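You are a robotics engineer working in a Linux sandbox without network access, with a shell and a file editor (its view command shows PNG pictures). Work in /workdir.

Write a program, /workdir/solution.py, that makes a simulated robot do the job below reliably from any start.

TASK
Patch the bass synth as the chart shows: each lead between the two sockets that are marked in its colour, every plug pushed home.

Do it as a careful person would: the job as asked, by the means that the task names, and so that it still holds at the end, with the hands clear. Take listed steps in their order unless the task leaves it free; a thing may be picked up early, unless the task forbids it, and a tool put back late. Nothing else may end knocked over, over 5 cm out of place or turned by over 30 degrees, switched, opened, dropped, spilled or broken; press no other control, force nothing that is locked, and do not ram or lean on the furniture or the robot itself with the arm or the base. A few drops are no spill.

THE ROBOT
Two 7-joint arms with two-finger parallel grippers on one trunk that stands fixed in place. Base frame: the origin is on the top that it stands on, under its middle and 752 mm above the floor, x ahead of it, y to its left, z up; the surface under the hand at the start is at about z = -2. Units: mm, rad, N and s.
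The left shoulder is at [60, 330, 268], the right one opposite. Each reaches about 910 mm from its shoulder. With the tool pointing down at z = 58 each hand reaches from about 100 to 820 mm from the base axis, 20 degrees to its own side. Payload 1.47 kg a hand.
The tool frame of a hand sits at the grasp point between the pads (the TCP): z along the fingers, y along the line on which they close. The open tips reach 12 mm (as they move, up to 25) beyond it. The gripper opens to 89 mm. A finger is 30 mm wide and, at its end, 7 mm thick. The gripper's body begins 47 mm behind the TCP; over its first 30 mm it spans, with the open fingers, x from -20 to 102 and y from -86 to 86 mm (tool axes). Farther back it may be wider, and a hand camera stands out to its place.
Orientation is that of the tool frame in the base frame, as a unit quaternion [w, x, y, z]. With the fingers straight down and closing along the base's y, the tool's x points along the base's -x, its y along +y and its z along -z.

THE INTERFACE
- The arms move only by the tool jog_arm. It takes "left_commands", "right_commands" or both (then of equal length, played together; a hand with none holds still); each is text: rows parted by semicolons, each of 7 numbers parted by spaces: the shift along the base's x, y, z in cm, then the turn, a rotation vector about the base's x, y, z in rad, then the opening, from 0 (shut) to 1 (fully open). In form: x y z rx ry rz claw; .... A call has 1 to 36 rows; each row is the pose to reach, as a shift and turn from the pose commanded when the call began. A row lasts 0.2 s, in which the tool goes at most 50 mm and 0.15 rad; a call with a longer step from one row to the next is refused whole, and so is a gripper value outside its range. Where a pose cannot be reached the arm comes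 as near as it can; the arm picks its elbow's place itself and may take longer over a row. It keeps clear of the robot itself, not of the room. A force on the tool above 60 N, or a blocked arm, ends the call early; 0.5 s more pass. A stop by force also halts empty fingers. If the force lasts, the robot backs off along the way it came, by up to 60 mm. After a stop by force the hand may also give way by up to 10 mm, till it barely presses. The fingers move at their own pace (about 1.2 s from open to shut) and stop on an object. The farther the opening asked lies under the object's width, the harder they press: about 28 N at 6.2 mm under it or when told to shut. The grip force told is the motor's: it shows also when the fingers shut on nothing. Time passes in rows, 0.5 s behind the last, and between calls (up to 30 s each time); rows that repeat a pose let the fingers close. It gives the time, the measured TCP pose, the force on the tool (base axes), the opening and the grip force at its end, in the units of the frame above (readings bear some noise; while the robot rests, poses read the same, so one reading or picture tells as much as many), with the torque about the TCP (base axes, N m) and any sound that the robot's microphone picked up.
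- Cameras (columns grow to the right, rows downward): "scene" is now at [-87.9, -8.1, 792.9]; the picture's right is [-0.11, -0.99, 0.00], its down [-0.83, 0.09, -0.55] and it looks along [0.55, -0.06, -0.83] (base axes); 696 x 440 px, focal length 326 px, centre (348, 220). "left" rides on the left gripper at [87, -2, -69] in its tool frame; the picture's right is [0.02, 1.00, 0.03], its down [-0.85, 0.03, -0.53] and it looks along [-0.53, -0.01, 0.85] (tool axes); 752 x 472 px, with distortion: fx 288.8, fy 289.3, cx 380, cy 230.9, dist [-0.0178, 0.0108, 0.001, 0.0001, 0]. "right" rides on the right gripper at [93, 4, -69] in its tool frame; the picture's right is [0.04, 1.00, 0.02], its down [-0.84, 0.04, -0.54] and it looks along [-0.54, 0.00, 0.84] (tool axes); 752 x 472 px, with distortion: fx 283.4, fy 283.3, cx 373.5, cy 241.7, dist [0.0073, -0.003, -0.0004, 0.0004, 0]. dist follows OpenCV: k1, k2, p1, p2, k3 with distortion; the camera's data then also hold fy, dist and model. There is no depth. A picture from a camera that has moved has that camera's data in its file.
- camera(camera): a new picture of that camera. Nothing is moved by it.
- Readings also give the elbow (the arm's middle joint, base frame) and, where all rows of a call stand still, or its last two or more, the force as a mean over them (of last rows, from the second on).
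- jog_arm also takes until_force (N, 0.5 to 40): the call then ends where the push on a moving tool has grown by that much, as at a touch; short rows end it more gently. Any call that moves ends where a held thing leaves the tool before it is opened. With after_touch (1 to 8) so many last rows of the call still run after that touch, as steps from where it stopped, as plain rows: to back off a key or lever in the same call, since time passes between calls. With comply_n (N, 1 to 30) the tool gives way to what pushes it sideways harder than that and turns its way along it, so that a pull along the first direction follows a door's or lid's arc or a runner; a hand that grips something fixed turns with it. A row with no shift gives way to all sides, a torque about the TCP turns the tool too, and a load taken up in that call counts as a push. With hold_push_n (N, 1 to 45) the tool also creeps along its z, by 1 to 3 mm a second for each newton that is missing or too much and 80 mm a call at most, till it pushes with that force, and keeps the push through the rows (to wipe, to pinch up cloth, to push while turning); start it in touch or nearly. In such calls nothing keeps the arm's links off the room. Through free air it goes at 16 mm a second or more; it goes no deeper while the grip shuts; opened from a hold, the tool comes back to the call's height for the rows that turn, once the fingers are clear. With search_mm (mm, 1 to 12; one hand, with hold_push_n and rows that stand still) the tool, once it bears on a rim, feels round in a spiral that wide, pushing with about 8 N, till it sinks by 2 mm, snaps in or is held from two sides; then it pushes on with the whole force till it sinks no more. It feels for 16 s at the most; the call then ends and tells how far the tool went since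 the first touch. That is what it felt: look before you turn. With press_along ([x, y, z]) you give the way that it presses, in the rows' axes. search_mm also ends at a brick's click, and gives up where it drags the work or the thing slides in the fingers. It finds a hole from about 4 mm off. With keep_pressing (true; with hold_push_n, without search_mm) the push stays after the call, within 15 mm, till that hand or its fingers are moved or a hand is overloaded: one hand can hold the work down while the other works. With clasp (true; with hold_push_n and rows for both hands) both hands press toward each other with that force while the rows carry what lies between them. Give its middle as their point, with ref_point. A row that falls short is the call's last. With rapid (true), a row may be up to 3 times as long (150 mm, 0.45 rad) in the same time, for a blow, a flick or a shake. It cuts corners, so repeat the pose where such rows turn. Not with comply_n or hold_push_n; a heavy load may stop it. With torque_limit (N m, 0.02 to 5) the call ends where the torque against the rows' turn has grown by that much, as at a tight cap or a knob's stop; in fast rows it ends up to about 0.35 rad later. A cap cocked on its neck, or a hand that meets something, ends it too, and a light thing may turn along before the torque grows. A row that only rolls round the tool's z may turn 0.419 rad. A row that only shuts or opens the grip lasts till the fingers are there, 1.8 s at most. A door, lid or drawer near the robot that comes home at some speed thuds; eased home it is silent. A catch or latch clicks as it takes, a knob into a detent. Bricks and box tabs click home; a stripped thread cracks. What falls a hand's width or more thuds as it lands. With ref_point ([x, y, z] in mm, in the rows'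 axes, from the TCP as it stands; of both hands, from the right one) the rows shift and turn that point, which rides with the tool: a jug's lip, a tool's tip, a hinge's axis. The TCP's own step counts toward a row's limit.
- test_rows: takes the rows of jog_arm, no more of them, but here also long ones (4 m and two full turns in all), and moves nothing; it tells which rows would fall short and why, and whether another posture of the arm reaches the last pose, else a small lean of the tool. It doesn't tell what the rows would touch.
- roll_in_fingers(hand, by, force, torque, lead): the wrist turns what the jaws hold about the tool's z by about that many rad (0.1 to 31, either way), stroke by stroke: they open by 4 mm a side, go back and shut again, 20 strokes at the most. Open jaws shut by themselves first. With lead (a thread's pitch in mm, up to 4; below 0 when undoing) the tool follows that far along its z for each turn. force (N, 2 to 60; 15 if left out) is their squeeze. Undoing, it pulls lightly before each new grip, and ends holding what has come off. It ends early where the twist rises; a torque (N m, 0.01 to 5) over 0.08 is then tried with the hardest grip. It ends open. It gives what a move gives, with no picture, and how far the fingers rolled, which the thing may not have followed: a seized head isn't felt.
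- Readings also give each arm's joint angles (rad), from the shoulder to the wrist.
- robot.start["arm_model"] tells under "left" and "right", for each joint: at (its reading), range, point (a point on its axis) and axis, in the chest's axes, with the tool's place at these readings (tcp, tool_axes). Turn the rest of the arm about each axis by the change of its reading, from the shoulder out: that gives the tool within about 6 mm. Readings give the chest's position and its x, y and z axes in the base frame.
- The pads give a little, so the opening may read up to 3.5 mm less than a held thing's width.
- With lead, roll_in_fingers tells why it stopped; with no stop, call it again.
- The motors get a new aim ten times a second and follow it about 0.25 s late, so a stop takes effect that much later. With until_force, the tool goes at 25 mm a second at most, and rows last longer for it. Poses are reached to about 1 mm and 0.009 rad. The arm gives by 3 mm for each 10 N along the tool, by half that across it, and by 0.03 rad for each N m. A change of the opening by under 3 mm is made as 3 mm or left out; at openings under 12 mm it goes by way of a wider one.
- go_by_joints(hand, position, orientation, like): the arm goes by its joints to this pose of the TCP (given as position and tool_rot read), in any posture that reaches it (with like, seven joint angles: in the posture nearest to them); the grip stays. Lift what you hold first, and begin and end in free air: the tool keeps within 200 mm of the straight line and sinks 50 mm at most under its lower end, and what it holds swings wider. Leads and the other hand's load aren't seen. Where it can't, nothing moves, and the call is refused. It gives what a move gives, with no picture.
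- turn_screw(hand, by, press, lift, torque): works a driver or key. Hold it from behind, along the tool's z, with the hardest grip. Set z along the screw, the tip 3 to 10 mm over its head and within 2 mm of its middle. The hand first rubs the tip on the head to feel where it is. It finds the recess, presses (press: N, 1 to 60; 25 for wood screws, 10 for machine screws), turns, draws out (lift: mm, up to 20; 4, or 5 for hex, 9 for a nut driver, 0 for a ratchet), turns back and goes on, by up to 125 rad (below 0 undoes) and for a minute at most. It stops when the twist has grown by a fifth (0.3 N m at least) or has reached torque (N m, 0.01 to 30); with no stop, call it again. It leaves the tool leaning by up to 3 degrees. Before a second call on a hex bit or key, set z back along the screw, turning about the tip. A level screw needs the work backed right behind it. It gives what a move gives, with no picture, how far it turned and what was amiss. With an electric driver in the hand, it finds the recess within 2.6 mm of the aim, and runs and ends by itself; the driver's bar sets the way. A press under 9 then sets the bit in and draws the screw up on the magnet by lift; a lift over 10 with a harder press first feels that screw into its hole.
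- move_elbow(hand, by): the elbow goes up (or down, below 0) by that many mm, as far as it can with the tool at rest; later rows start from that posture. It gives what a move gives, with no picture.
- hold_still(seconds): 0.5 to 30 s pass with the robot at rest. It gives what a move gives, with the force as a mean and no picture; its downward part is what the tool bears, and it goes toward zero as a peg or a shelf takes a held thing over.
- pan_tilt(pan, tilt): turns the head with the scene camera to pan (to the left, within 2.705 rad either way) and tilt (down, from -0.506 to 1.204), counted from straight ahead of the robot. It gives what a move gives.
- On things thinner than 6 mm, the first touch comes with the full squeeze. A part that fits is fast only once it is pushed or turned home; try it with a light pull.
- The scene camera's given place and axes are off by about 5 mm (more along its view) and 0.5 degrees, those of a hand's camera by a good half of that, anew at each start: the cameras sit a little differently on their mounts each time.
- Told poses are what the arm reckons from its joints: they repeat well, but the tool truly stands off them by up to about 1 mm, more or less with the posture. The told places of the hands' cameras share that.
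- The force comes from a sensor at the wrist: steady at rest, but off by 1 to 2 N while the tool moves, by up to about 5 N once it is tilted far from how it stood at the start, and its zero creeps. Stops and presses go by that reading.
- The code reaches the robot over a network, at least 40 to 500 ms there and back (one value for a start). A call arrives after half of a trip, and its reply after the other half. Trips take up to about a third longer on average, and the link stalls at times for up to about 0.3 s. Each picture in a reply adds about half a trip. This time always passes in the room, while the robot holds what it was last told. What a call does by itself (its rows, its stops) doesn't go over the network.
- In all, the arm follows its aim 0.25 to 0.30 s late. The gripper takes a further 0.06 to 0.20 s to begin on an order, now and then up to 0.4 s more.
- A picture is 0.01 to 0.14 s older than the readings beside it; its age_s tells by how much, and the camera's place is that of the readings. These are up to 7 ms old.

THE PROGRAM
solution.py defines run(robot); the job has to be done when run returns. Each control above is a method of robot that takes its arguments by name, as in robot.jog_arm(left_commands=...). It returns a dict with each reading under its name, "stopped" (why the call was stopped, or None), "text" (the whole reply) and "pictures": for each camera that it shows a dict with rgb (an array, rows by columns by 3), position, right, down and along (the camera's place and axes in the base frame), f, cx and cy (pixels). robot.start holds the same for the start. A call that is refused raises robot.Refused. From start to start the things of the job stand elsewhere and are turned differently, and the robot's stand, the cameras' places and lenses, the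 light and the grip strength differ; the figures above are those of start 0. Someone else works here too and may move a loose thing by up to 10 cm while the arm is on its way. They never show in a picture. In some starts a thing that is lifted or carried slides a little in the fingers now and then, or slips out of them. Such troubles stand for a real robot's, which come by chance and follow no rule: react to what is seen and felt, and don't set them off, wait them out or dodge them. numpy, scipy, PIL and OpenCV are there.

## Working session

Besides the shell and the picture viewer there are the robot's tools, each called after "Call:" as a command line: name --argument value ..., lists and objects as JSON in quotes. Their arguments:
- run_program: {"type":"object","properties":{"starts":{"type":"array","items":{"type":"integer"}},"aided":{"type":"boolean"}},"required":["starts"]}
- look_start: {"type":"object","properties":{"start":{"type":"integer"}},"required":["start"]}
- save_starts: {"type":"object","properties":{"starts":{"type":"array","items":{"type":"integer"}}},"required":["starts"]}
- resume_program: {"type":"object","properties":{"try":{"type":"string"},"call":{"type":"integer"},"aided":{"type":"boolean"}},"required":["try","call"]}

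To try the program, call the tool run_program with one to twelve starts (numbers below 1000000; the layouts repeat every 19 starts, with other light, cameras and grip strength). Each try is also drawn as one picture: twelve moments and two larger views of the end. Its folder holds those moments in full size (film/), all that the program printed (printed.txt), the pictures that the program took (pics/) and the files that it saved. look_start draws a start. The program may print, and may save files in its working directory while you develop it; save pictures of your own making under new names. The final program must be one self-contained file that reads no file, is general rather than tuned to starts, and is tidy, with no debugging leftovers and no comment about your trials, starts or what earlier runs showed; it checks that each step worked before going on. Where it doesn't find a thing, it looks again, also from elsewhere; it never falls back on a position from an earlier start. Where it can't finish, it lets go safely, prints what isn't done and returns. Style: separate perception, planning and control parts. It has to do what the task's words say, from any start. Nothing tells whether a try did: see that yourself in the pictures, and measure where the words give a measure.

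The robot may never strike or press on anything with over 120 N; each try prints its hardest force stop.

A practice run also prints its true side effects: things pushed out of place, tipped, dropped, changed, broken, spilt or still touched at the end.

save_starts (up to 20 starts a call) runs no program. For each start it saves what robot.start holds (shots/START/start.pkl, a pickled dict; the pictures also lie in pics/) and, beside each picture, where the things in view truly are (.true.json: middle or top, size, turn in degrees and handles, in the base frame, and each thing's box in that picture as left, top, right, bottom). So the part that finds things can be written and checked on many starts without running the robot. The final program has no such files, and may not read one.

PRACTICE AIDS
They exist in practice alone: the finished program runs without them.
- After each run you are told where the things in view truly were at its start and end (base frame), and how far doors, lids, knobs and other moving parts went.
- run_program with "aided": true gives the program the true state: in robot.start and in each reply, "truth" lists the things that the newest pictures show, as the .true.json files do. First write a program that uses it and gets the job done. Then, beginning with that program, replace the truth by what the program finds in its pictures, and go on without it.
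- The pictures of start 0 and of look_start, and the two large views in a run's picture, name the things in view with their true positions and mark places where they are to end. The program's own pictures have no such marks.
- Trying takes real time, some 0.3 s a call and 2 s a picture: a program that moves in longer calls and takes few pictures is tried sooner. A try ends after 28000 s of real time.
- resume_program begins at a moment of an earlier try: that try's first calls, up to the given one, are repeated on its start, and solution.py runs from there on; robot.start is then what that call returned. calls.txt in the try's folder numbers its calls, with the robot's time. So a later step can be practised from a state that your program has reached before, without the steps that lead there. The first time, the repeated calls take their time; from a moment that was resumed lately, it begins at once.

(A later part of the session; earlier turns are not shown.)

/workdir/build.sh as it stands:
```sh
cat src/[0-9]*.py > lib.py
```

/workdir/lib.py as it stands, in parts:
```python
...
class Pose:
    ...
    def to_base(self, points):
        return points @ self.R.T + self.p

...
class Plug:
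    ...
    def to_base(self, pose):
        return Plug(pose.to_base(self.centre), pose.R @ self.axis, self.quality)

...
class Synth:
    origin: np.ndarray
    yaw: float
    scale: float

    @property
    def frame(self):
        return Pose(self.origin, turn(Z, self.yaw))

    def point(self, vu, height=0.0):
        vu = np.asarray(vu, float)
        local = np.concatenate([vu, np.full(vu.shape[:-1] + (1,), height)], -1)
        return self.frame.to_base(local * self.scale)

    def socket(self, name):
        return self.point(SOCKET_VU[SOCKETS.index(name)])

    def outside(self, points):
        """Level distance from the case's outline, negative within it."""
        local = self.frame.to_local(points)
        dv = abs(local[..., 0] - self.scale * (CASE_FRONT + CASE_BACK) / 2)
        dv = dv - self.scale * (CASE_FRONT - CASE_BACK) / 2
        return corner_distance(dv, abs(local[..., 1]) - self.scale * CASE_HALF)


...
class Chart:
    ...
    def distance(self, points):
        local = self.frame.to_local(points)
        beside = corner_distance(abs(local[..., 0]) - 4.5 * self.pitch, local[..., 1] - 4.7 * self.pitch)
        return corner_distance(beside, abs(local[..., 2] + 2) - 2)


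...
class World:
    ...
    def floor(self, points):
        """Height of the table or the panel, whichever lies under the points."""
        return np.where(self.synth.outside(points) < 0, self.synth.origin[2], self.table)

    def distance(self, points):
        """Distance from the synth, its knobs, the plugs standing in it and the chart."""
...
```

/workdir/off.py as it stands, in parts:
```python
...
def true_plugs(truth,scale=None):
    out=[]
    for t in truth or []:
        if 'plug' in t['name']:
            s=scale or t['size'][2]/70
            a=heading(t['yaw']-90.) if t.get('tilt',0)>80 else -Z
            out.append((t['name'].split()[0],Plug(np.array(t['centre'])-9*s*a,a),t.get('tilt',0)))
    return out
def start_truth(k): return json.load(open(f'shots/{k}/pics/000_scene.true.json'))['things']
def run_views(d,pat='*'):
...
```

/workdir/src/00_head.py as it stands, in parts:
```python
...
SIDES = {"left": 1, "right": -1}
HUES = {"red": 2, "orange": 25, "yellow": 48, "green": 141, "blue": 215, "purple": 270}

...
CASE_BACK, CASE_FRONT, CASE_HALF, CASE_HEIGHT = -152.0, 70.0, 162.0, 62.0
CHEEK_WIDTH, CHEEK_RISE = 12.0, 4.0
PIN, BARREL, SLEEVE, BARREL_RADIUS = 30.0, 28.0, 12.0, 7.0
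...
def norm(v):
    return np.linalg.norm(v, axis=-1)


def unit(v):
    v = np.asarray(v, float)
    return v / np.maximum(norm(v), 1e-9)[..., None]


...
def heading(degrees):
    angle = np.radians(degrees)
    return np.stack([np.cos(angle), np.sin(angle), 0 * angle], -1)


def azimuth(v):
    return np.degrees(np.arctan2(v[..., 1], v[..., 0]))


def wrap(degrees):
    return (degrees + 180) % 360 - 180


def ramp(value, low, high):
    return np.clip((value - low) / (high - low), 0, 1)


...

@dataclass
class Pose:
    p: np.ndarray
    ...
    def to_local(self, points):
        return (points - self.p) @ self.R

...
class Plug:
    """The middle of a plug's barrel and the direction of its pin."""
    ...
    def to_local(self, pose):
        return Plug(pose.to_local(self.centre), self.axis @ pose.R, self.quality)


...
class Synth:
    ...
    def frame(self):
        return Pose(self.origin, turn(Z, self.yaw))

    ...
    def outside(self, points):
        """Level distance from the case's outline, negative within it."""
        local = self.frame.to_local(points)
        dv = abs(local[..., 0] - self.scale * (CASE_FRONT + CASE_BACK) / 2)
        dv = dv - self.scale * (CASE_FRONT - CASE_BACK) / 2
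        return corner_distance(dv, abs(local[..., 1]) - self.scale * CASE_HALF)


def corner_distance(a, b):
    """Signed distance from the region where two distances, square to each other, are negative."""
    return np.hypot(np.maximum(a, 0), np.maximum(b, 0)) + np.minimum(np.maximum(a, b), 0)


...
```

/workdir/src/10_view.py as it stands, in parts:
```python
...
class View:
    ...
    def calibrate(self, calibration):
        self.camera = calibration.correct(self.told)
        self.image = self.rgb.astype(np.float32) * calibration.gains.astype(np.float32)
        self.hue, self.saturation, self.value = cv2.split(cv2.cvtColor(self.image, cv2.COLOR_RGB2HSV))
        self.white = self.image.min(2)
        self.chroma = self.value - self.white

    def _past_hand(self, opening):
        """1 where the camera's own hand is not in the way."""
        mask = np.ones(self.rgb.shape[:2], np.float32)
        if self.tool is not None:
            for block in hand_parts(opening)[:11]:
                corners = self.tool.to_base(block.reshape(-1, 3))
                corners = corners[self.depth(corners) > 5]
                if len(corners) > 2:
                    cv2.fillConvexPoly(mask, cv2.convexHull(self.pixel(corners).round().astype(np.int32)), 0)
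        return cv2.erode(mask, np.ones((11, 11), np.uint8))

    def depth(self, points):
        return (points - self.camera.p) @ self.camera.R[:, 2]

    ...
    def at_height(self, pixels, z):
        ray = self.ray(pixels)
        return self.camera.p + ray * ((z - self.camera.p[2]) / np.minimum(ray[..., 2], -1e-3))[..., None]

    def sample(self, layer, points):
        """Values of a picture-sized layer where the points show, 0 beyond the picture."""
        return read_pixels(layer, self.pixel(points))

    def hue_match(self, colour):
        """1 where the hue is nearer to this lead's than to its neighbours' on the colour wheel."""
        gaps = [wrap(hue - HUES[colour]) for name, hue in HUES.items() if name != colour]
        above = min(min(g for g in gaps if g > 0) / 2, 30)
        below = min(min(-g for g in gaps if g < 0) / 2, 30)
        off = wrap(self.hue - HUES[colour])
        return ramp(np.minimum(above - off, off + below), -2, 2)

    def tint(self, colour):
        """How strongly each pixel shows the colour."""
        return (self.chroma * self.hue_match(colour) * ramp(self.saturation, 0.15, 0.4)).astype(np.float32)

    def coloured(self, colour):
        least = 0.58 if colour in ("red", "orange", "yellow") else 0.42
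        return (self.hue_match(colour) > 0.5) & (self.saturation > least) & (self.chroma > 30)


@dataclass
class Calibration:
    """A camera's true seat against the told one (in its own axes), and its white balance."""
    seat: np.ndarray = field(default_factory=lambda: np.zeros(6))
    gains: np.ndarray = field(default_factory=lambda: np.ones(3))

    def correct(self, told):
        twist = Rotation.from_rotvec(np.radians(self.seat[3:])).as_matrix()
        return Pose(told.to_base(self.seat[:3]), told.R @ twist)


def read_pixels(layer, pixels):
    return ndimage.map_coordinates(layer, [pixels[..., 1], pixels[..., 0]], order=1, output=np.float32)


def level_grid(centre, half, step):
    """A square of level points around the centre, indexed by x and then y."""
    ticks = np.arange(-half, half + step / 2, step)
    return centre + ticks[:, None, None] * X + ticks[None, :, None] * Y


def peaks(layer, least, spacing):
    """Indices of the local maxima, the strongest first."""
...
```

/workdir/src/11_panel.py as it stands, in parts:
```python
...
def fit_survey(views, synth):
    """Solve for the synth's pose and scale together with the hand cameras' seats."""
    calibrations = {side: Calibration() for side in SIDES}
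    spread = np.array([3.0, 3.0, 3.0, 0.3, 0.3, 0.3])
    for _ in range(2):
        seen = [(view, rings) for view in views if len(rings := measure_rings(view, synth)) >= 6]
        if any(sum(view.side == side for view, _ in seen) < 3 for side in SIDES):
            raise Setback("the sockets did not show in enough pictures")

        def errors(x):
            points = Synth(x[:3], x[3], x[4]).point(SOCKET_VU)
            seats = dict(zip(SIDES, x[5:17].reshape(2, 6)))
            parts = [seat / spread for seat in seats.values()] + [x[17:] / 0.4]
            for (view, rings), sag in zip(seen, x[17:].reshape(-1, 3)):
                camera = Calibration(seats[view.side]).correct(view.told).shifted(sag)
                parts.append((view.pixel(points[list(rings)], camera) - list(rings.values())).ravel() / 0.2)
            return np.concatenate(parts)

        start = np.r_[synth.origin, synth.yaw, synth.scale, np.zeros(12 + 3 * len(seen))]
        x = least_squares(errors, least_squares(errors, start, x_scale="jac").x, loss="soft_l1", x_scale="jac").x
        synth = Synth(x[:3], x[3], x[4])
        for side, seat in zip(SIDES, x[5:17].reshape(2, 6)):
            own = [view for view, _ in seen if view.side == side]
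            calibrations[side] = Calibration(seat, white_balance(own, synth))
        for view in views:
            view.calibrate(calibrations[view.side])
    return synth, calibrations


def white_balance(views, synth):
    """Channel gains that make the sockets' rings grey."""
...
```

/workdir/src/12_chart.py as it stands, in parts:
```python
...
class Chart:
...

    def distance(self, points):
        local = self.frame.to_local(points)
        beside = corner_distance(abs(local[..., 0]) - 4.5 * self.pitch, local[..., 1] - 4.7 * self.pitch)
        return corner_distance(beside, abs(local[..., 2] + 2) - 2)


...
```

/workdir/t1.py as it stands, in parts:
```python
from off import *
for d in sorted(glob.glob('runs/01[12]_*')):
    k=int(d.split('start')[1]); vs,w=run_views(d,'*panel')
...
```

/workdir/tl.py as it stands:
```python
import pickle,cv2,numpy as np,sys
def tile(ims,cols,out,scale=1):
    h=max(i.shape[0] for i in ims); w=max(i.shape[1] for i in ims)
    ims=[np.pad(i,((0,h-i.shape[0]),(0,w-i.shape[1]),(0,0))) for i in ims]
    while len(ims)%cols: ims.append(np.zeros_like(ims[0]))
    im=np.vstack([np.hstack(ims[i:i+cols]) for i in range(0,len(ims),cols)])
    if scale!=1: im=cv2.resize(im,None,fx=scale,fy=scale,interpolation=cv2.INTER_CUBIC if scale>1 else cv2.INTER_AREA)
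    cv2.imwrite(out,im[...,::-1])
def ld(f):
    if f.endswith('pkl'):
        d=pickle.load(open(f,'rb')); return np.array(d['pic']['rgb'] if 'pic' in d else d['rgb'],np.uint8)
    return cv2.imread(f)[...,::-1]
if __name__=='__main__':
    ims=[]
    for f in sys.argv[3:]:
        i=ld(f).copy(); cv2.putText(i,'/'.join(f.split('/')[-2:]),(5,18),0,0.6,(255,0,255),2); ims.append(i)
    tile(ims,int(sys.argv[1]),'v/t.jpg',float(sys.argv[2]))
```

```bash
cd /workdir && python3 - <<'E'
s=open('src/10_view.py').read()
a=s.index('    def hue_match'); b=s.index('@dataclass\nclass Calibration')
s=s[:a]+'''    def hue_match(self, colour):
        """1 where the hue is nearer to this lead's than to its neighbours' on the colour wheel."""
        gaps = [wrap(hue - self.hues[colour]) for name, hue in self.hues.items() if name != colour]
        above = min(min(g for g in gaps if g > 0) / 2, 26)
        below = min(min(-g for g in gaps if g < 0) / 2, 26)
        off = wrap(self.hue - self.hues[colour])
        return ramp(np.minimum(above - off, off + below), -2, 2)

    def cover(self, colour):
        """How much of each pixel something of a lead's colour fills."""
        if colour not in self._covers:
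            tint = (self.chroma * self.hue_match(colour) * ramp(self.saturation, 0.15, 0.35)).astype(np.float32)
            window = np.ones((5, 5), np.uint8)
            vivid = ramp(cv2.dilate(self.saturation * (tint > 25), window), 0.42, 0.55)
            self._covers[colour] = vivid * ramp(tint / np.maximum(cv2.dilate(tint, window), 40), 0.15, 0.75)
        return self._covers[colour]


'''+s[b:]
s=s.replace('''        self.chroma = self.value - self.white
''','''        self.chroma = self.value - self.white
        self.hues, self._covers = calibration.hues, {}
''')
s=s.replace('''(in its own axes), and its white balance."""''','''(in its own axes), and how it shows colours."""''')
s=s.replace('''    gains: np.ndarray = field(default_factory=lambda: np.ones(3))
''','''    gains: np.ndarray = field(default_factory=lambda: np.ones(3))
    hues: dict = field(default_factory=HUES.copy)
''')
open('src/10_view.py','w').write(s)
s=open('src/11_panel.py').read()
s=s.replace('''            calibrations[side] = Calibration(seat, white_balance(own, synth))
''','''            calibrations[side] = Calibration(seat, white_balance(own, synth), lead_hues(own, synth))
''')
s+='''

def lead_hues(views, synth):
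    """The hues in which a camera shows the leads that lie beside the synth."""
    points = level_grid(synth.point([-60, 0], -CASE_HEIGHT), 480, 2).reshape(-1, 3)
    v = synth.frame.to_local(points)[:, 0]
    points = points[(synth.outside(points) > 60) & (-200 < v) & (v < 80)]
    hues = dict(HUES)
    for colour, usual in HUES.items():
        offs = []
        for view in views:
            thin = cv2.morphologyEx(view.chroma, cv2.MORPH_TOPHAT, np.ones((21, 21), np.uint8)) > 50
            shown = view.sample(view.cover(colour) * view.open * thin * (view.saturation > 0.58), points) > 0.9
            columns, rows = view.pixel(points[shown]).round().astype(int).T
            offs += list(wrap(view.hue[rows, columns] - usual))
        if len(offs) > 30:
            hues[colour] = usual + float(np.clip(np.median(offs), -9, 9))
    return hues
'''
open('src/11_panel.py','w').write(s)
s=open('src/00_head.py').read()
s=s.replace('"red": 2, "orange": 25, "yellow": 48,','"red": 2, "orange": 24, "yellow": 46,')
s=s.replace('''

def corner_distance(''','''
    def hides(self, points, eye):
        """Whether the case stands between the points and the eye."""
        top = self.origin[2] + CHEEK_RISE * self.scale
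        share = np.clip((top - points[..., 2:]) / (eye[2] - points[..., 2:]), 0, 1)
        crossed = [self.outside(points + part * share * (eye - points)) < 0 for part in (0.5, 1)]
        return (points[..., 2] < self.origin[2]) & (crossed[0] | crossed[1])


def corner_distance(''')
open('src/00_head.py','w').write(s)
E
cat > src/13_plugs.py <<'E'


# A plug's coloured outline as (along, across) from the middle of its barrel, with a weight.
PLUG_SIDES = np.array([(t, s * r, w) for s in (1, -1) for t, r, w in (
    (11, 7, 1), (6, 7, 1), (0, 7, 1), (-6, 7, 1), (-11, 7, 1), (-17.5, 4.5, 1), (-21, 3.8, 1), (-25, 2.8, 1))])
PLUG_ENDS = np.array([(14, r, 1.3) for r in (-5.5, -4, -1.5, 1.5, 4, 5.5)] + [(-14, r, 0.5) for r in (-6, 6)])


def outline_match(view, layer, centres, axes, scale, reach):
    """From 0 to 1: how well the layer has edges along the outlines of plugs so placed."""
    sight = unit(centres - view.camera.p)[:, None]
    centres, axes = centres[:, None], axes[:, None]
    slant = (sight * axes).sum(-1, keepdims=True)
    across, ahead = unit(np.cross(axes, sight)), unit(axes - slant * sight)
    bulge = -np.sign(slant) * unit(sight - slant * axes)
    t, r, side_weights = PLUG_SIDES.T[..., None]
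    sides, side_normals = t * axes + r * across, np.sign(r) * across
    t, r, end_weights = PLUG_ENDS.T[..., None]
    ends = t * axes + r * across + np.sign(t) * np.sqrt(BARREL_RADIUS ** 2 - r ** 2) * bulge
    points = centres + scale * np.concatenate([sides, ends], 1)
    normals = reach * np.concatenate([side_normals, np.sign(t) * ahead], 1)
    contrast = view.sample(layer, points - normals) - view.sample(layer, points + normals)
    return np.average(contrast, 1, np.r_[side_weights, end_weights].ravel())


def climb(score, start, steps, rounds=7):
    """The parameters near `start` with the highest score, and that score; `score` takes many at once."""
    moves = np.array(list(itertools.product(*[(0, -1, 1) if step else (0,) for step in steps]))) * steps
    best, top = np.array(start, float), None
    for _ in range(3 * rounds):
        scores = score(best + moves)
        best, top = best + moves[scores.argmax()], scores.max()
        if scores.argmax() == 0:
            moves, rounds = moves * 0.6, rounds - 1
            if not rounds:
                break
    return best, top


class PlugFinder:
    """Finds the loose plugs of one colour in pictures from different places.

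    A plug's placing is (x, y, z, azimuth, elevation).
    """

    def __init__(self, views, colour, world):
        self.views, self.colour, self.world = views, colour, world
        self.radius = BARREL_RADIUS * world.scale
        self.layers = [cv2.GaussianBlur(view.cover(colour), (0, 0), 0.8) for view in views]

    def find(self):
        plugs = []
        for view in self.views:
            for pixel in self._thick_spots(view):
                if all(norm(view.pixel(plug.centre) - pixel) > 16 * view.focal[0] / view.depth(plug.centre)
                       for plug in plugs):
                    plug = self.refine(self._rough(view, pixel))
                    if plug.quality > 0.55 and self.world.distance(plug.centre) > 0:
                        plugs.append(plug)
        plugs.sort(key=lambda plug: -plug.quality)
        return [plug for k, plug in enumerate(plugs) if all(norm(plug.centre - p.centre) > 11 for p in plugs[:k])]

    def refine(self, plug):
        """The best fit near this plug; it is taken to lie flat unless another placing fits clearly better."""
        placing = np.r_[plug.centre, azimuth(plug.axis), np.degrees(np.arcsin(plug.axis[2]))]
        free, free_score = placing, 0
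        if self._seen(plug.centre[None]).sum() > 1:
            free, free_score = climb(self._score, placing, [1.5, 1.5, 2.5, 7, 10], 5)
        flat = np.r_[free[:2], self.world.floor(free[:3]) + self.radius, free[3], 0]
        flat, flat_score = climb(self._score, flat, [2, 2, 0, 6, 0])
        lies_flat = flat_score > free_score - 0.025 and (free[2] < flat[2] + 5 or not free_score)
        best, score = (flat, flat_score) if lies_flat or free[2] < flat[2] else (free, free_score)
        return Plug(best[:3], self._axes(best[None])[0], score)

    def near(self, plug, spread):
        """The best fit among flat placings around where this plug was."""
        spots = level_grid(plug.centre, spread, 3).reshape(-1, 3)
        placings = np.array([[*spot, azimuth(plug.axis) + yaw, 0] for spot in spots for yaw in range(-36, 37, 12)])
        best = placings[self._score(placings, 2.6).argmax()]
        return self.refine(Plug(best[:3], heading(best[3])))

    @staticmethod
    def _axes(placings):
        rise = np.radians(placings[:, 4:])
        return heading(placings[:, 3]) * np.cos(rise) + Z * np.sin(rise)

    def _seen(self, points):
        return np.array([(view.sample(view.open, points) > 0.5) & ~self.world.synth.hides(points, view.camera.p)
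                         for view in self.views])

    def _score(self, placings, reach=1.9):
        centres, axes = placings[:, :3], self._axes(placings)
        seen = self._seen(centres)
        matches = [outline_match(view, layer, centres, axes, self.world.scale, reach)
                   for view, layer in zip(self.views, self.layers)]
        afloat = centres[:, 2] > self.world.floor(centres) + self.radius + 5
        return (matches * seen).sum(0) / np.maximum(seen.sum(0), 1 + afloat)

    def _thick_spots(self, view):
        """Pixels where the colour is too wide for a cord."""
        mask = (view.cover(self.colour) * view.open > 0.5).astype(np.uint8)
        thickness = cv2.GaussianBlur(cv2.distanceTransform(mask, cv2.DIST_L2, cv2.DIST_MASK_PRECISE), (0, 0), 1)
        spots = []
        for row, col in peaks(thickness, 2.5, 10):
            point = view.at_height([col, row], self.world.table + self.radius)
            size = thickness[row, col] * view.depth(point) / view.focal[0] / self.radius
            if 0.62 < size < 2 and self.world.synth.outside(point) < 520:
                spots.append((-view.chroma[row, col], col, row))
        return [np.array(spot[1:]) for spot in sorted(spots)[:14]]

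    def _rough(self, view, pixel):
        """The best of many placings along the ray through a pixel."""
        levels = self.world.table + self.radius + np.arange(0, 140, CASE_HEIGHT * self.world.scale / 16)
        centres = np.array([view.at_height(pixel, z) for z in levels])
        seen = self._seen(centres)
        filled = np.array([other.sample(layer, centres) > 0.5 for other, layer in zip(self.views, self.layers)])
        likely = (filled | ~seen).all(0) & (self.world.distance(centres) > 0)
        likely[0] = True
        placings = np.array([[*centre, yaw, rise] for centre in centres[likely]
                             for yaw in range(0, 360, 15) for rise in (0, 30, -30, -65)])
        placings = np.concatenate([placings + np.c_[shift * self._axes(placings), np.zeros((len(placings), 2))]
                                   for shift in (-7, -3.5, 0, 3.5, 7)])
        best = placings[self._score(placings, 2.6).argmax()]
        return Plug(best[:3], self._axes(best[None])[0])
E
cat > t2.py <<'E'
from off import *
for d in sorted(glob.glob('runs/01[12]_*')):
    k=int(d.split('start')[1]); pv,w=run_views(d,'*panel'); vs,w=run_views(d,'*run')
    for side in SIDES:
        V=[v for v in vs if v.side==side]
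        if not V: continue
        h=lead_hues([v for v in pv if v.side==side],w.synth)
        for v in V: v.hues=h
        out=[]; t=time.time()
        for c in (['blue','orange','purple'] if side=='left' else ['yellow','green','red']):
            ps=PlugFinder(V,c,w).find(); T=[p for cc,p,_ in true_plugs(start_truth(k),w.scale) if cc==c]
            out.append(c[0]+':')
            for p in ps:
                if T:
                    q=min(T,key=lambda q:norm(q.centre-p.centre)); e=p.centre-q.centre
                    out.append('%.2f(%.1f %.1f %.0f%s)'%(p.quality,e@q.axis,np.cross(q.axis,e)[2],wrap(azimuth(p.axis)-azimuth(q.axis)),' UP%.1f'%(p.centre[2]-w.table-7*w.scale) if p.axis[2] else ''))
                else: out.append('%.2f%s'%(p.quality,' UP%.1f'%(p.centre[2]-w.table-7*w.scale) if p.axis[2] else ''))
        print(k,side[0],len(V),np.round(list(h.values())).astype(int),*out,'%.1fs'%(time.time()-t))
E
python3 t2.py
```

```text
1 r 2 [  6  26  48 147 218 269] y: 0.70(0.1 -0.1 1) 0.68(-0.2 0.3 0) g: 0.77(0.9 1.0 -0) 0.75(-0.3 0.4 -1) 0.56(179.0 -331.8 -54 UP44.5) r: 0.81(-0.1 2.1 -0) 0.79(-0.3 1.9 0) 2.5s
14 r 2 [  2  25  45 138 212 265] y: 0.81(-0.5 0.3 1) 0.80(0.0 0.2 1) 0.62(167.9 12.7 20 UP60.9) g: 0.83(-0.2 -0.4 -0) 0.82(-0.5 0.1 0) r: 0.89(-1.0 0.8 0) 0.88(-1.0 0.9 0) 2.5s
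5 l 2 [  5  28  47 142 215 267] b: 0.80(-0.6 -0.7 -0) 0.79(-0.8 -1.1 0) o: 0.80(-1.7 1.5 5 UP6.4) 0.80(-0.2 -0.2 1) 0.72(75.0 -494.6 -6) p: 0.80 0.78 2.7s
7 l 2 [  3  25  46 135 210 264] b: 0.77(-0.8 -0.4 0) 0.76(-2.2 1.8 -5 UP6.9) 0.66(-0.8 -59.8 -78 UP60.4) 0.59(49.4 -90.3 131 UP115.6) o: 0.76(-3.5 2.4 3 UP12.3) 0.75(-3.1 0.5 1 UP11.0) 0.58(47.5 -125.7 -102 UP60.3) p: 0.74 0.73 UP5.1 4.0s
0 l 2 [  3  26  45 142 214 268] b: 0.82(-0.0 -0.2 -0) 0.82(-1.3 1.1 4 UP5.4) 0.65(60.3 -93.5 -64 UP112.7) 0.65(12.6 -64.9 -87 UP56.4) o: 0.81(0.3 -0.3 -0) 0.80(-0.5 -0.2 1 UP5.8) p: 0.84 0.84 4.2s
0 r 2 [  6  27  47 145 216 270] y: 0.81(-0.9 -0.2 -0) 0.79(-0.3 -0.3 0) g: 0.89(-0.8 -0.4 1) 0.86(-1.1 -0.1 -0) r: 0.93(-0.3 0.1 0) 0.90(-0.7 0.2 -0) 1.1s
1 l 2 [  4  26  47 146 217 268] b: 0.80(0.0 -1.2 0) 0.79(-0.2 1.7 6 UP5.9) o: 0.77(0.3 -1.0 -0) 0.76(0.5 -0.3 -1) 0.61(162.9 -156.6 -57 UP58.3) p: 0.77 0.77 3.8s
1 r 2 [  6  26  48 147 219 269] y: 0.70(-0.0 -0.1 1) 0.68(-0.3 0.1 -0) g: 0.77(0.9 0.9 -0) 0.75(-0.3 0.2 -1) r: 0.82(-0.1 1.9 0) 0.79(-0.3 1.7 0) 2.2s
10 l 2 [  5  29  47 142 216 269] b: 0.83(-0.6 1.9 0) 0.82(-0.7 1.6 -0) o: 0.79(0.1 1.3 -0) 0.78(0.2 0.1 -0) p: 0.84 0.83 3.4s
10 r 2 [ -2  21  43 135 212 266] y: 0.70(-2.0 0.4 -0) 0.68(-2.1 1.3 0) g: 0.75(-2.2 1.2 -0) 0.74(-2.4 0.9 0) r: 0.81(-1.8 -0.7 0) 0.78(-1.5 -0.0 0) 2.7s
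11 l 2 [  8  29  49 148 217 271] b: 0.85(-0.8 1.4 0) 0.84(-1.4 0.8 -0) 0.59(-56.0 -86.6 104 UP56.3) o: 0.85(-0.9 1.2 1) 0.84(-0.8 0.3 0) 0.59(49.8 -156.9 117 UP55.2) 0.55(427.7 59.4 88) p: 0.85 0.84 3.2s
11 r 1 [  1  25  45 141 213 267] y: 0.79(-0.5 -0.2 0) 0.76(-0.9 -0.0 1) 0.56(-383.5 -114.8 -159) g: 0.86(-0.8 -1.1 0) 0.83(-1.0 -0.3 0) r: 0.88(-1.5 -1.0 1) 2.0s
2 l 2 [  3  25  44 137 214 267] b: 0.83(-0.7 -1.1 1) 0.82(0.2 -0.8 -0) o: 0.83(-0.7 0.4 1 UP6.4) 0.82(-0.2 -0.7 0) p: 0.83 0.83 1.4s
2 r 2 [  6  29  47 143 218 269] y: 0.82(0.3 -0.6 1) 0.80(1.1 -1.7 -0) 0.59(125.1 -93.9 -56 UP63.7) 0.58(150.1 -12.1 140 UP59.8) g: 0.87(0.2 -0.5 -0) 0.85(0.2 -0.7 0) 0.60(131.0 -173.0 -20 UP119.2) r: 0.89(0.8 -0.1 0) 0.87(0.5 -0.2 0) 4.5s
3 l 2 [  2  28  45 137 214 266] b: 0.86(-1.6 0.2 0) 0.85(-1.3 -0.2 -0) o: 0.86(-0.5 0.3 -1) 0.86(-0.7 -0.1 -0) p: 0.86 0.85 1.2s
3 r 2 [  3  27  47 141 216 268] y: 0.74(-1.9 1.0 -0) 0.74(-1.8 0.8 1) g: 0.82(-1.4 0.4 -0) 0.80(-1.7 0.7 -0) r: 0.85(-0.4 0.6 0) 0.84(-1.4 0.2 0) 3.5s
4 l 2 [ -3  24  42 133 212 264] b: 0.76(-1.4 0.5 9 UP5.9) 0.76(-1.6 0.7 -3 UP5.1) o: 0.79(0.2 -0.2 0 UP5.6) 0.78(-0.6 1.1 2 UP9.6) 0.65(-19.1 -366.0 4 UP88.4) p: 0.82 0.79 UP5.3 4.8s
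4 r 2 [ -3  23  45 133 212 264] y: 0.79(-0.7 -1.3 -1) 0.78(-0.8 0.5 3 UP5.7) g: 0.87(-1.4 -0.2 -0) 0.84(-1.1 -0.6 -0) r: 0.92(0.4 0.5 0) 0.85(-0.2 1.1 2) 5.0s
8 l 1 [ -2  27  44 135 214 270] b: 0.86(-0.8 -1.5 -0) 0.85(-0.4 -0.7 -1) o: 0.85(-0.9 -1.2 0) 0.85(-0.6 -0.7 1) p: 0.86 0.85 2.1s
8 r 2 [  0  21  44 133 213 264] y: 0.84(-0.5 0.4 -0) 0.82(-0.1 -0.1 -1) 0.69(172.3 22.9 -22 UP65.7) g: 0.88(-0.1 0.0 -0) 0.86(0.2 0.7 0) r: 0.92(-0.0 0.6 1) 0.90(0.2 1.1 0) 4.2s
9 l 2 [  7  28  49 148 217 270] b: 0.84(-1.3 -0.8 0) 0.83(-1.0 -0.6 -0) 0.56(97.0 -115.4 -62 UP131.8) o: 0.82(-0.2 -1.3 -1) 0.80(-0.4 -0.4 0) p: 0.81 0.81 3.9s
9 r 2 [  6  28  49 147 218 271] y: 0.75(-0.7 0.6 -1) 0.72(-1.0 0.5 0) g: 0.80(0.2 0.8 0) 0.79(-1.0 0.3 -1) r: 0.85(0.4 0.3 0) 0.82(-0.3 -0.3 0) 1.9s
```

```bash
cd /workdir && cat >> off.py <<'E'
def draw(v,plugs,s=1,col=(255,0,255),im=None):
    im=v.rgb.copy() if im is None else im
    for p in plugs:
        n=unit(np.cross(p.axis,p.centre-v.camera.p))
        P=p.centre+s*np.array([t*p.axis+l*n for t,l in ((14,0),(44,0),(14,0),(14,7),(-14,7),(-26,0),(-14,-7),(14,-7),(14,0))])
        cv2.polylines(im,[(v.pixel(P)*16).round().astype(np.int32)],False,col,1,cv2.LINE_AA,4)
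    return im
def crop(im,px,r=40,z=3):
    x,y=np.round(px).astype(int); im=np.pad(im,((r,r),(r,r),(0,0))); x=np.clip(x,0,im.shape[1]-2*r); y=np.clip(y,0,im.shape[0]-2*r)
    return cv2.resize(im[y:y+2*r,x:x+2*r],None,fx=z,fy=z,interpolation=cv2.INTER_CUBIC)
def grey(l): return np.repeat((np.clip(l,0,1)*255).astype(np.uint8)[...,None],3,2)
E
cat > t1.py <<'E'
from off import *
ims=[]
for d,side,c in (('011_start1','right','green'),('011_start14','right','yellow'),('011_start5','left','orange'),('011_start7','left','blue'),('012_start0','left','blue'),('012_start1','left','orange'),('012_start4','left','orange'),('012_start8','right','yellow')):
    vs,w=run_views('runs/'+d,'*run'); V=[v for v in vs if v.side==side]
    for p in PlugFinder(V,c,w).find()[2:3]:
        for v in V: ims+= [crop(draw(v,[p]),v.pixel(p.centre),30,2.5),crop(grey(v.cover(c)),v.pixel(p.centre),30,2.5)]
tile(ims,8,'v/t.jpg')
E
python3 t1.py
```

```text
(no output)
```

View /workdir/v/t.jpg

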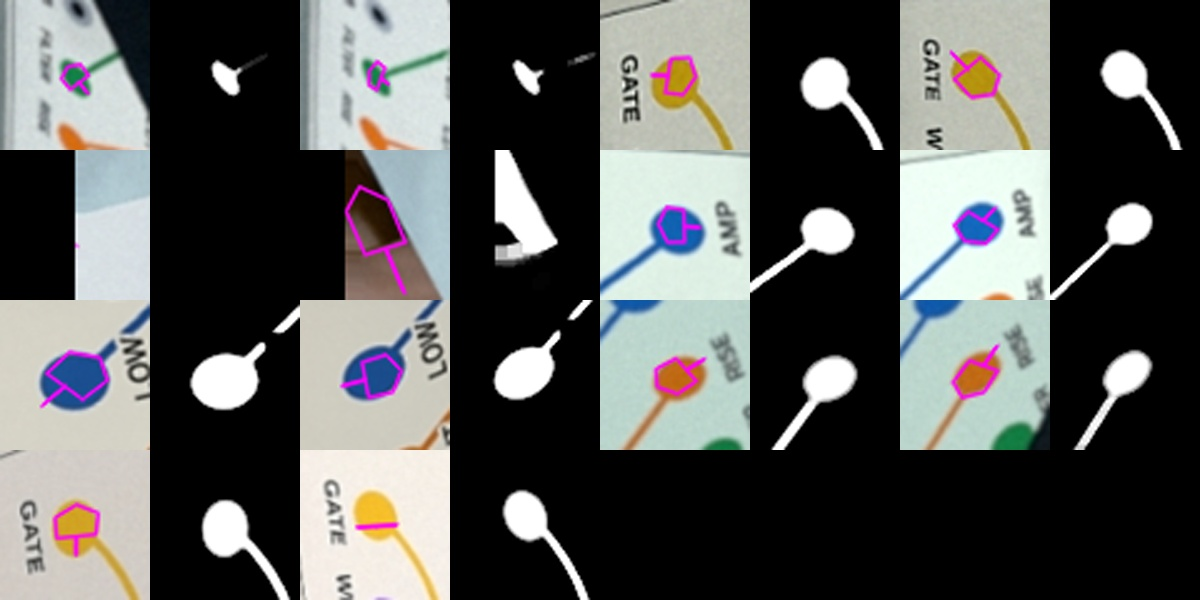

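```bash
cd /workdir && cat exp/e4.py; cut -c1-220 runs/010_start0/printed.txt | tail -40
```

```text
def gj(A,p,R,**k):
    t=time.time(); A.r=A.robot.go_by_joints(hand=A.side,position=[float(v) for v in p],orientation=R2q(R),**k); A.sync(); print('gj',A.r['time_s'],A.mp,A.q,A.r['stopped'],time.time()-t)
def run(robot):
    L=Arm(robot,'left'); A=Arm(robot,'right')
    print(time.time())
    gj(L,[480,0,260],ori(180,0)); L.move(w=30)
    gj(A,[450,-190,370],ori(-90,-63)); snap(robot,'right','h0'); pickle.dump(L.r,open('h0r.pkl','wb'))
    gj(L,[450,60,260],ori(270,0)); snap(robot,'right','h1'); pickle.dump(L.r,open('h1r.pkl','wb'))
    gj(A,[480,-130,260],ori(-90,-63))
    c=np.array([473,160,5.]); a=az(-89)
    R=ori(-89,60)
    gj(L,[473,220,200],R)
    G=np.array([-10,0,21.])
    g=c+a*(5-17)
    L.move(g-R@G+Z*6)
    L.move(g-R@G-Z*6,step=1,until_force=3)
    L.move(L.p+Z*.7)
    L.move(w=0)
    L.move(L.p+Z*300,step=30); truth(snap(robot,'right','d0'),'orange')
    L.move(L.p+Z*130,step=20); truth(snap(robot,'right','d1'),'orange')
    L.move([400,270,L.p[2]],ori(200,30),step=20); truth(snap(robot,'right','d2'),'orange');truth(snap(robot,'right','d2'),'orange')
    L.move([480,260,340],ori(190,10),step=20); truth(snap(robot,'right','d3'),'orange')
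    L.move([560,180,220],ori(180,-10),step=20); truth(snap(robot,'right','d4'),'orange')
    S=np.array([560,12,60]); R=ori(180,-30)
    L.move(S+Z*(47+10)-R@G,R); truth(snap(robot,'right','d5'),'orange'); snap(robot,'scene','s1')
    print(time.time())
1799083582.6046026
gj 1.1 [480.2  -0.3 259.6] [ 0.34  0.21  0.37  1.7  -0.08  1.24 -2.42] None 1.1747145652770996
left t=2.9 cmd [480.2  -0.3 259.6] got [480.4  -0.1 259.8] ang 0.16 F [0.2 0.  0. ] w 29.6 M [0.0, 0.04, 0.01]
gj 5.5 [ 450.2 -189.3  370. ] [ 0.38 -0.28 -0.51  2.2   0.96  1.45  1.21] None 2.4345145225524902
gj 8.6 [450.   60.3 260.4] [ 0.34  0.    0.27  1.95 -0.    1.2  -0.96] None 2.5052406787872314
gj 10.3 [ 480.5 -130.3  259.8] [ 0.29 -0.03 -0.29  2.27  1.18  1.28  0.96] None 1.3804128170013428
gj 12.9 [473.3 220.3 199.7] [-0.09  0.05 -0.12  2.31  1.07  1.34 -2.35] None 2.4321601390838623
left t=14.7 cmd [472.6 185.2  30.2] got [472.3 184.9  30.3] ang 0.19 F [ 0.1 -0.3  0. ] w 29.6 M [0.01, 0.03, 0.01]
left t=17.6 cmd [472.6 185.2  18.2] got [472.  185.   23.3] ang 0.11 F [-0.4 -0.3  0.8] w 29.9 M [0.02, 0.03, 0.04]
     ["stopped in row 11 (left hand): the force on the tool changed by as much as was asked; the commanded pose now lies on the row's line, as far along as the tool got"]
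left t=18.6 cmd [472. 185.  24.] got [472.1 185.   24.2] ang 0.00 F [ 0.  -0.6  0.1] w 29.6 M [0.03, 0.02, 0.02]
left t=20.2 cmd [472. 185.  24.] got [472.  184.9  24. ] ang 0.09 F [-0.2 -0.5  0.1] w 13.6 M [0.04, 0.01, 0.03]
left t=23.0 cmd [472. 185. 324.] got [472.1 184.9 324. ] ang 0.00 F [-0.1 -0.7 -0.2] w 13.6 M [0.05, 0.0, 0.05]
   T [473.0, 160.0, 305.0] 1.0 90 [295.0, 315.0]
   T [422.0, 146.0, 18.0] -25.0 58 [-7.0, 44.0]
left t=25.6 cmd [472. 185. 454.] got [471.5 184.6 454.4] ang 0.09 F [-0.1 -0.5 -0.6] w 13.6 M [-0.02, 0.02, 0.02]
   T [472.0, 160.0, 435.0] 1.0 90 [425.0, 445.0]
   T [473.0, 234.0, 46.0] -111.0 7 [10.0, 81.0]
left t=29.0 cmd [400. 270. 454.] got [400.1 270.  453.8] ang 0.38 F [ 0.  -0.5 -0.6] w 13.6 M [0.07, 0.03, -0.03]
   T [389.0, 265.0, 425.0] -42.0 61 [399.0, 450.0]
   T [482.0, 294.0, 65.0] 177.0 9 [29.0, 101.0]
   T [389.0, 266.0, 425.0] -42.0 61 [399.0, 450.0]
   T [457.0, 298.0, 63.0] 178.0 5 [28.0, 99.0]
left t=32.1 cmd [480. 260. 340.] got [480.6 259.4 340.6] ang 0.24 F [ 0.  -0.4 -0.3] w 13.6 M [0.06, 0.02, 0.0]
   T [479.0, 259.0, 309.0] -41.0 40 [276.0, 342.0]
   T [509.0, 292.0, 28.0] -167.0 32 [-6.0, 63.0]
left t=35.2 cmd [560. 180. 220.] got [560.5 179.4 219.7] ang 0.29 F [-0.1 -0.2 -0.2] w 13.6 M [0.02, 0.0, 0.02]
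   T [570.0, 180.0, 190.0] -45.0 21 [154.0, 226.0]
   T [520.0, 275.0, 9.0] -125.0 77 [-7.0, 25.0]
left t=38.4 cmd [540.8  12.  130.2] got [542.1  13.6 130.6] ang 0.46 F [ 0.  -0.3 -0.2] w 13.6 M [0.0, 0.03, 0.05]
   T [562.0, 13.0, 105.0] -44.0 1 [71.0, 140.0]
   T [534.0, 237.0, 6.0] -148.0 82 [-7.0, 19.0]
1799083661.9947734
```

```bash
cd /workdir && python3 - <<'E'
s=open('src/10_view.py').read()
s=s.replace('''        return cv2.erode(mask, np.ones((11, 11), np.uint8))
''','''        return cv2.erode(mask, np.ones((11, 11), np.uint8), borderValue=0)

    def overlook(self, points):
        """Leave out the part of the picture that a convex thing with these points fills."""
        pixels = self.pixel(points[self.depth(points) > 20])
        if len(pixels) > 2:
            cv2.fillConvexPoly(self.open, cv2.convexHull(pixels.round().astype(np.int32)), 0)
''')
open('src/10_view.py','w').write(s)
s=open('src/12_chart.py').read()
s=s.replace('''    def distance(self, points):''','''    @property
    def drawing(self):
        """Points all over the coloured part."""
        return self.frame.to_base(level_grid(0, 1, 0.1).reshape(-1, 3) * [3.7, 1.25, 0] * self.pitch)

    def distance(self, points):''')
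open('src/12_chart.py','w').write(s)
s=open('src/13_plugs.py').read()
s=s.replace('''    normals = reach * np.concatenate([side_normals, np.sign(t) * ahead], 1)
''','''    reach = np.maximum(reach, 2.2 * view.depth(centres) / view.focal[0])[..., None]
    normals = reach * np.concatenate([side_normals, np.sign(t) * ahead], 1)
''')
s=s.replace('''    return np.average(contrast, 1, np.r_[side_weights, end_weights].ravel())
''','''    end_on = ramp(abs(slant).ravel(), 0.85, 1)
    return np.average(contrast, 1, np.r_[side_weights, end_weights].ravel()) * (1 - 0.4 * end_on)
''')
s=s.replace("lies_flat = flat_score > free_score - 0.025 and (free[2] < flat[2] + 5 or not free_score)\n        best, score = (flat, flat_score) if lies_flat or free[2] < flat[2] else","lies_flat = flat_score > free_score - 0.04 or free[2] < flat[2] + 3\n        best, score = (flat, flat_score) if lies_flat else")
s=s.replace("plug.quality > 0.55","plug.quality > 0.6")
s+='''

def refit(view, colour, plug, directions, spans, scale):
    """The best fit for a plug that can only have shifted along the directions, by up to the spans."""
    layer = cv2.GaussianBlur(view.cover(colour), (0, 0), 1.5)
    shifts = np.array(list(itertools.product(*[np.arange(-span, span + 0.1, 0.4) for span in spans])))
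    centres = plug.centre + shifts @ directions
    scores = outline_match(view, layer, centres, np.tile(plug.axis, (len(centres), 1)), scale, 1.6)
    return Plug(centres[scores.argmax()], plug.axis, scores.max())


class Cords:
    """Where the leads run, as far as pictures from different places agree."""

    def __init__(self, views):
        self.views, self.gaps = views, {}
        for colour in HUES:
            masks = [(view.cover(colour) * view.open > 0.5).astype(np.uint8) for view in views]
            thin = [cv2.morphologyEx(mask, cv2.MORPH_TOPHAT, np.ones((25, 25), np.uint8)) for mask in masks]
            thin = [cv2.morphologyEx(mask, cv2.MORPH_OPEN, np.ones((2, 2), np.uint8)) for mask in thin]
            self.gaps[colour] = [np.minimum(cv2.distanceTransform(1 - mask, cv2.DIST_L2, 5), 200) for mask in thin]

    def distance(self, points, but=None):
        """How far the points at least are from any lead but the named one; 0 where no picture shows them."""
        pixels = [view.pixel(points) for view in self.views]
        sizes = [read_pixels(view.open, at) * view.depth(points) / view.focal[0]
                 for view, at in zip(self.views, pixels)]
        return np.min([np.max([read_pixels(gap, at) * size for gap, at, size in zip(gaps, pixels, sizes)], 0)
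                       for colour, gaps in self.gaps.items() if colour != but], 0)
'''
a=s.index('def climb('); b=s.index('class PlugFinder')
climb=s[a:b]; s=s[:a]+s[b:]
open('src/13_plugs.py','w').write(s)
open('src/10_view.py','a').write('\n\n'+climb.rstrip()+'\n')
open('src/11_panel.py','a').write('''

class PanelPrint:
    """The look of the panel's rings and lettering, by which the synth is found again after it has moved."""

    STEP = 2.0
    PLACES = np.stack(np.meshgrid(np.arange(-88, 63, STEP), np.arange(-142, 143, STEP), indexing="ij"), -1)

    def __init__(self, views, synth):
        points = synth.point(self.PLACES)
        shots = np.array([self._lettering(view, points, 1.0) for view in views])
        shots[:, 0] /= np.maximum(np.percentile(shots[:, 0] * shots[:, 1], 97, axis=(1, 2), keepdims=True), 20)
        self.look = np.ma.median(np.ma.masked_where(shots[:, 1] < 0.5, shots[:, 0]), 0).filled(0).astype(np.float32)

    @staticmethod
    def _layers(view, blur):
        plain = cv2.erode(view.open * (view.chroma < 45), np.ones((5, 5), np.uint8))
        bright = cv2.morphologyEx(view.white, cv2.MORPH_TOPHAT, np.ones((45, 45), np.uint8))
        return cv2.GaussianBlur(bright, (0, 0), blur), plain

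    def _lettering(self, view, points, blur):
        return [view.sample(layer, points) for layer in self._layers(view, blur)]

    def locate(self, views, synth):
        """The synth as it stands now and how well its print matches there, from 0 to 1."""
        near, match = self._refine(views, synth)
        guess = self._search(views[-1], synth)
        if norm(guess.origin - near.origin) > 4 or abs(guess.yaw - near.yaw) > 3:
            far, far_match = self._refine(views, guess)
            if far_match > match + 0.08:
                return far, far_match
        return near, match

    def _refine(self, views, synth):
        places, look = self.PLACES.reshape(-1, 2)[::3], cv2.GaussianBlur(self.look, (0, 0), 0.6).ravel()[::3]
        parts = []
        for view in views:
            bright, plain = self._layers(view, 1.2)
            points = synth.point(places)
            shown = (view.sample(plain, points) > 0.5) & (unit(view.camera.p - points)[:, 2] > 0.36)
            if shown.sum() > 150:
                parts.append((view, bright, places[shown], unit(look[shown] - look[shown].mean())))
        if not parts:
            return synth, 0.0

        def placed(x):
            return Synth(np.r_[x[:2], synth.origin[2]], x[2], synth.scale)

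        def score(placings):
            matches = []
            for view, bright, shown, wanted in parts:
                seen = view.sample(bright, np.array([placed(x).point(shown) for x in placings]))
                matches.append(unit(seen - seen.mean(1, keepdims=True)) @ wanted)
            return np.average(matches, 0, [len(part[2]) for part in parts])

        best, match = climb(score, np.r_[synth.origin[:2], synth.yaw], [1.2, 1.2, 0.5], 5)
        return placed(best), match

    def _search(self, view, synth):
        best, best_match = synth, 0.0
        look = cv2.GaussianBlur(self.look, (0, 0), 1.2)
        ticks = np.arange(-330, 331, self.STEP)
        places = np.stack(np.meshgrid(ticks, ticks, indexing="ij"), -1)
        bright, plain = self._layers(view, 1.0)
        for twist in range(-24, 25, 3):
            turned = Synth(synth.origin, synth.yaw + twist, synth.scale)
            seen = cv2.GaussianBlur(view.sample(bright * plain, turned.point(places)), (0, 0), 1.2)
            seen += 6 * (np.indices(seen.shape).sum(0) % 2)
            _, match, _, (col, row) = cv2.minMaxLoc(cv2.matchTemplate(seen, look, cv2.TM_CCOEFF_NORMED))
            if match > best_match:
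                origin = turned.point(places[row, col] - self.PLACES[0, 0])
                best, best_match = Synth(origin, turned.yaw, synth.scale), match
        return best
''')
E
cat > t1.py <<'E'
from off import *
ims=[]
for d in sorted(glob.glob('runs/012_*')):
    pv,w=run_views(d,'*panel'); vs,w=run_views(d,'*run')
    if not vs: continue
    P=PanelPrint(pv,w.synth); ims.append(grey(P.look))
    for side in SIDES:
        V=[v for v in vs if v.side==side]
        for off in ([1,1,0.3],[60,-40,10]):
            t=time.time(); s,m=P.locate(V,Synth(w.synth.origin+np.r_[off[:2],0],w.synth.yaw+off[2],w.scale)); print(d[9:],side[0],s.origin-w.synth.origin,'%.2f m %.2f %.1fs'%(s.yaw-w.synth.yaw,m,time.time()-t),end=' | ')
        print()
tile(ims,5,'v/t.jpg',2)
E
python3 t1.py; sed -i 's/        for v in V: v.hues=h/        for v in V: v.hues=h; v._covers={}; v.overlook(w.chart.drawing)/' t2.py; python3 t2.py | sed 's/\[.*\]//'
```

```text
start0 l [-0.6  0.1  0. ] 0.00 m 0.94 0.4s | start0 l [-0.5  0.1  0. ] 0.06 m 0.94 0.5s | 
start0 r [ 0.7 -0.2  0. ] -0.02 m 0.94 0.3s | start0 r [ 0.8 -0.1  0. ] 0.00 m 0.94 0.5s | 
start1 l [-0.8 -0.6  0. ] 0.06 m 0.97 0.3s | start1 l [-0.8 -0.6  0. ] 0.06 m 0.97 0.5s | 
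start1 r [1.9 0.6 0. ] -0.04 m 0.93 0.3s | start1 r [1.8 0.5 0. ] 0.00 m 0.93 0.5s | 
start10 l [-1.5  1.8  0. ] 0.00 m 0.96 0.3s | start10 l [-1.5  1.8  0. ] -0.00 m 0.96 0.4s | 
start10 r [ 0.7 -2.3  0. ] 0.03 m 0.95 0.4s | start10 r [ 0.8 -2.4  0. ] -0.00 m 0.95 0.6s | 
start11 l [-0.5  1.4  0. ] 0.00 m 0.94 0.3s | start11 l [-0.6  1.3  0. ] 0.00 m 0.94 0.5s | 
start11 r [ 0.4 -1.1  0. ] 0.03 m 0.93 0.3s | start11 r [ 0.3 -1.3  0. ] 0.00 m 0.93 0.4s | 
start2 l [ 1.3 -1.4  0. ] -0.02 m 0.95 0.4s | start2 l [ 1.3 -1.4  0. ] -0.04 m 0.95 0.5s | 
start2 r [-0.2  2.6  0. ] 0.06 m 0.95 0.3s | start2 r [-0.3  2.5  0. ] 0.05 m 0.95 0.5s | 
start3 l [-1.7 -0.4  0. ] 0.02 m 0.95 0.3s | start3 l [-1.7 -0.5  0. ] 0.00 m 0.95 0.4s | 
start3 r [ 1.6 -2.2  0. ] 0.06 m 0.94 0.3s | start3 r [ 1.6 -2.2  0. ] 0.06 m 0.94 0.5s | 
start4 l [-0.7 -2.1  0. ] -0.02 m 0.94 0.5s | start4 l [ 11.1 123.1   0. ] 0.22 m 0.65 0.5s | 
start4 r [1.9 1.7 0. ] -0.02 m 0.96 0.3s | start4 r [2.1 1.7 0. ] 0.00 m 0.96 0.5s | 
start8 l [-0.9 -1.4  0. ] -0.04 m 0.90 0.3s | start8 l [-0.9 -1.5  0. ] 0.00 m 0.90 0.4s | 
start8 r [1.5 0.4 0. ] 0.00 m 0.93 0.3s | start8 r [1.6 0.4 0. ] 0.00 m 0.93 0.4s | 
start9 l [-1.8  0.4  0. ] 0.00 m 0.95 0.4s | start9 l [-1.9  0.4  0. ] 0.00 m 0.95 0.5s | 
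start9 r [ 1.2 -0.9  0. ] 0.03 m 0.94 0.3s | start9 r [ 1.3 -0.8  0. ] 0.00 m 0.94 0.5s | 
1 r 2  y: 0.89(-0.1 -0.2 -0) 0.89(-0.5 0.3 0) g: 0.91(0.9 0.8 -0) 0.91(-0.2 0.3 -1) r: 0.93(0.0 2.0 -0) 0.92(-0.4 1.9 1) 2.6s
14 r 2  y: 0.93(-0.6 0.2 0) 0.92(-0.0 0.2 1) g: 0.93(-0.3 -0.3 -0) 0.93(-0.4 -0.0 0) r: 0.95(-0.6 1.0 0) 0.95(-0.8 0.8 1) 1.7s
5 l 2  b: 0.93(-0.6 -0.6 -0) 0.93(-0.9 -1.0 -0) o: 0.93(-0.5 -0.3 -0) 0.93(-0.8 -0.2 1) 0.88(75.2 -493.5 -4) p: 0.92 0.90 2.0s
7 l 2  b: 0.91(-0.9 -0.4 0) 0.91(-0.8 0.0 1) o: 0.91(-1.4 0.3 -0) 0.91(-1.4 -0.3 0) p: 0.90 0.89 3.7s
0 l 2  b: 0.93(-0.3 -0.2 -0) 0.93(-0.7 -0.1 0) o: 0.93(0.1 -0.0 0) 0.92(0.0 -0.5 0) p: 0.94 0.93 3.9s
0 r 2  y: 0.92(-1.1 -0.2 0) 0.92(-0.2 -0.2 0) g: 0.95(-0.9 -0.2 1) 0.94(-1.1 -0.2 -0) r: 0.96(-0.4 -0.1 -0) 0.95(-0.7 0.2 -0) 0.9s
1 l 2  b: 0.92(0.0 -1.1 -0) 0.92(0.6 -0.7 -0) o: 0.91(0.1 -1.2 -0) 0.90(0.2 -0.4 -0) p: 0.90 0.90 3.7s
1 r 2  y: 0.90(-0.2 -0.2 0) 0.89(-0.6 0.1 0) g: 0.91(0.7 0.7 -0) 0.91(-0.3 0.2 -1) r: 0.93(-0.1 1.9 -0) 0.92(-0.5 1.7 1) 0.85(600.1 26.1 -46) 2.2s
10 l 2  b: 0.92(-0.6 1.9 -0) 0.92(-0.7 1.7 0) o: 0.90(0.2 1.3 -0) 0.90(0.2 0.1 -0) p: 0.93 0.92 3.2s
10 r 2  y: 0.90(-2.0 0.4 -0) 0.90(-2.2 1.2 0) 0.66(-668.9 11.3 -94) 0.64(-462.2 -355.0 15) g: 0.92(-2.4 0.8 -0) 0.92(-2.3 1.2 -0) r: 0.94(-1.8 -0.7 0) 0.93(-1.6 0.1 1) 1.9s
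11 l 2  b: 0.94(-0.9 1.4 -0) 0.93(-1.7 0.8 -0) o: 0.93(-1.0 1.2 0) 0.93(-0.8 0.3 -0) p: 0.93 0.93 2.5s
11 r 1  y: 0.93(-0.9 -0.2 1) 0.91(-1.0 0.0 0) 0.78(-384.2 -115.2 -158) 0.75(-365.2 -153.7 99) g: 0.95(-0.3 -1.0 0) 0.94(-0.8 -0.3 0) r: 0.95(-1.6 -0.9 1) 2.1s
2 l 2  b: 0.92(-0.6 -1.3 1) 0.92(0.2 -0.8 0) o: 0.92(-0.4 -0.8 0) 0.91(-0.5 -0.6 1) p: 0.91 0.91 0.9s
2 r 2  y: 0.92(0.4 -0.5 0) 0.91(0.9 -1.7 0) g: 0.93(0.2 -0.5 -0) 0.92(0.3 -0.6 1) r: 0.94(0.8 -0.1 0) 0.93(0.4 -0.1 -0) 3.7s
3 l 2  b: 0.92(-1.5 0.1 -0) 0.91(-1.3 -0.2 -0) o: 0.92(-0.5 0.4 -1) 0.91(-0.6 -0.1 -0) p: 0.91 0.91 0.9s
3 r 2  y: 0.90(-2.0 0.6 1) 0.90(-1.8 1.1 -0) 0.61(-523.8 43.4 179) g: 0.92(-1.5 0.4 -0) 0.92(-1.8 0.7 0) r: 0.94(-0.5 0.6 0) 0.93(-1.4 0.2 0) 3.0s
4 l 2  b: 0.92(-0.1 -1.3 0) 0.91(-0.1 -0.4 -0) o: 0.93(0.8 -0.3 0) 0.92(-0.1 0.1 -0) 0.71(-18.9 -366.5 -2 UP88.4) p: 0.93 0.92 4.6s
4 r 2  y: 0.91(-0.6 -1.1 -0) 0.90(-0.5 -1.1 0) 0.65(-437.4 -124.1 117) g: 0.94(-1.4 -0.0 -0) 0.93(-1.3 -0.7 0) r: 0.96(0.3 0.6 0) 0.95(0.1 0.4 0) 0.64(457.2 -221.8 -14) 4.2s
8 l 1  b: 0.95(-0.8 -1.3 1) 0.95(-0.5 -0.7 -1) o: 0.95(-0.8 -0.7 0) 0.95(-0.8 -1.2 0) p: 0.95 0.95 2.0s
8 r 2  y: 0.93(-0.5 0.4 0) 0.92(-0.1 -0.1 -1) g: 0.94(-0.2 0.1 0) 0.94(0.3 0.8 0) r: 0.95(-0.0 0.6 0) 0.95(0.3 1.1 -1) 4.5s
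9 l 2  b: 0.94(-1.4 -0.8 0) 0.93(-1.1 -0.7 -0) o: 0.92(-0.3 -1.3 -1) 0.91(-0.4 -0.4 0) p: 0.92 0.92 4.0s
9 r 2  y: 0.92(-0.5 0.7 -0) 0.91(-1.2 0.4 -0) g: 0.93(-1.0 0.2 -1) 0.93(0.2 0.7 1) r: 0.94(0.4 0.2 0) 0.94(-0.4 -0.3 0) 1.1s
```

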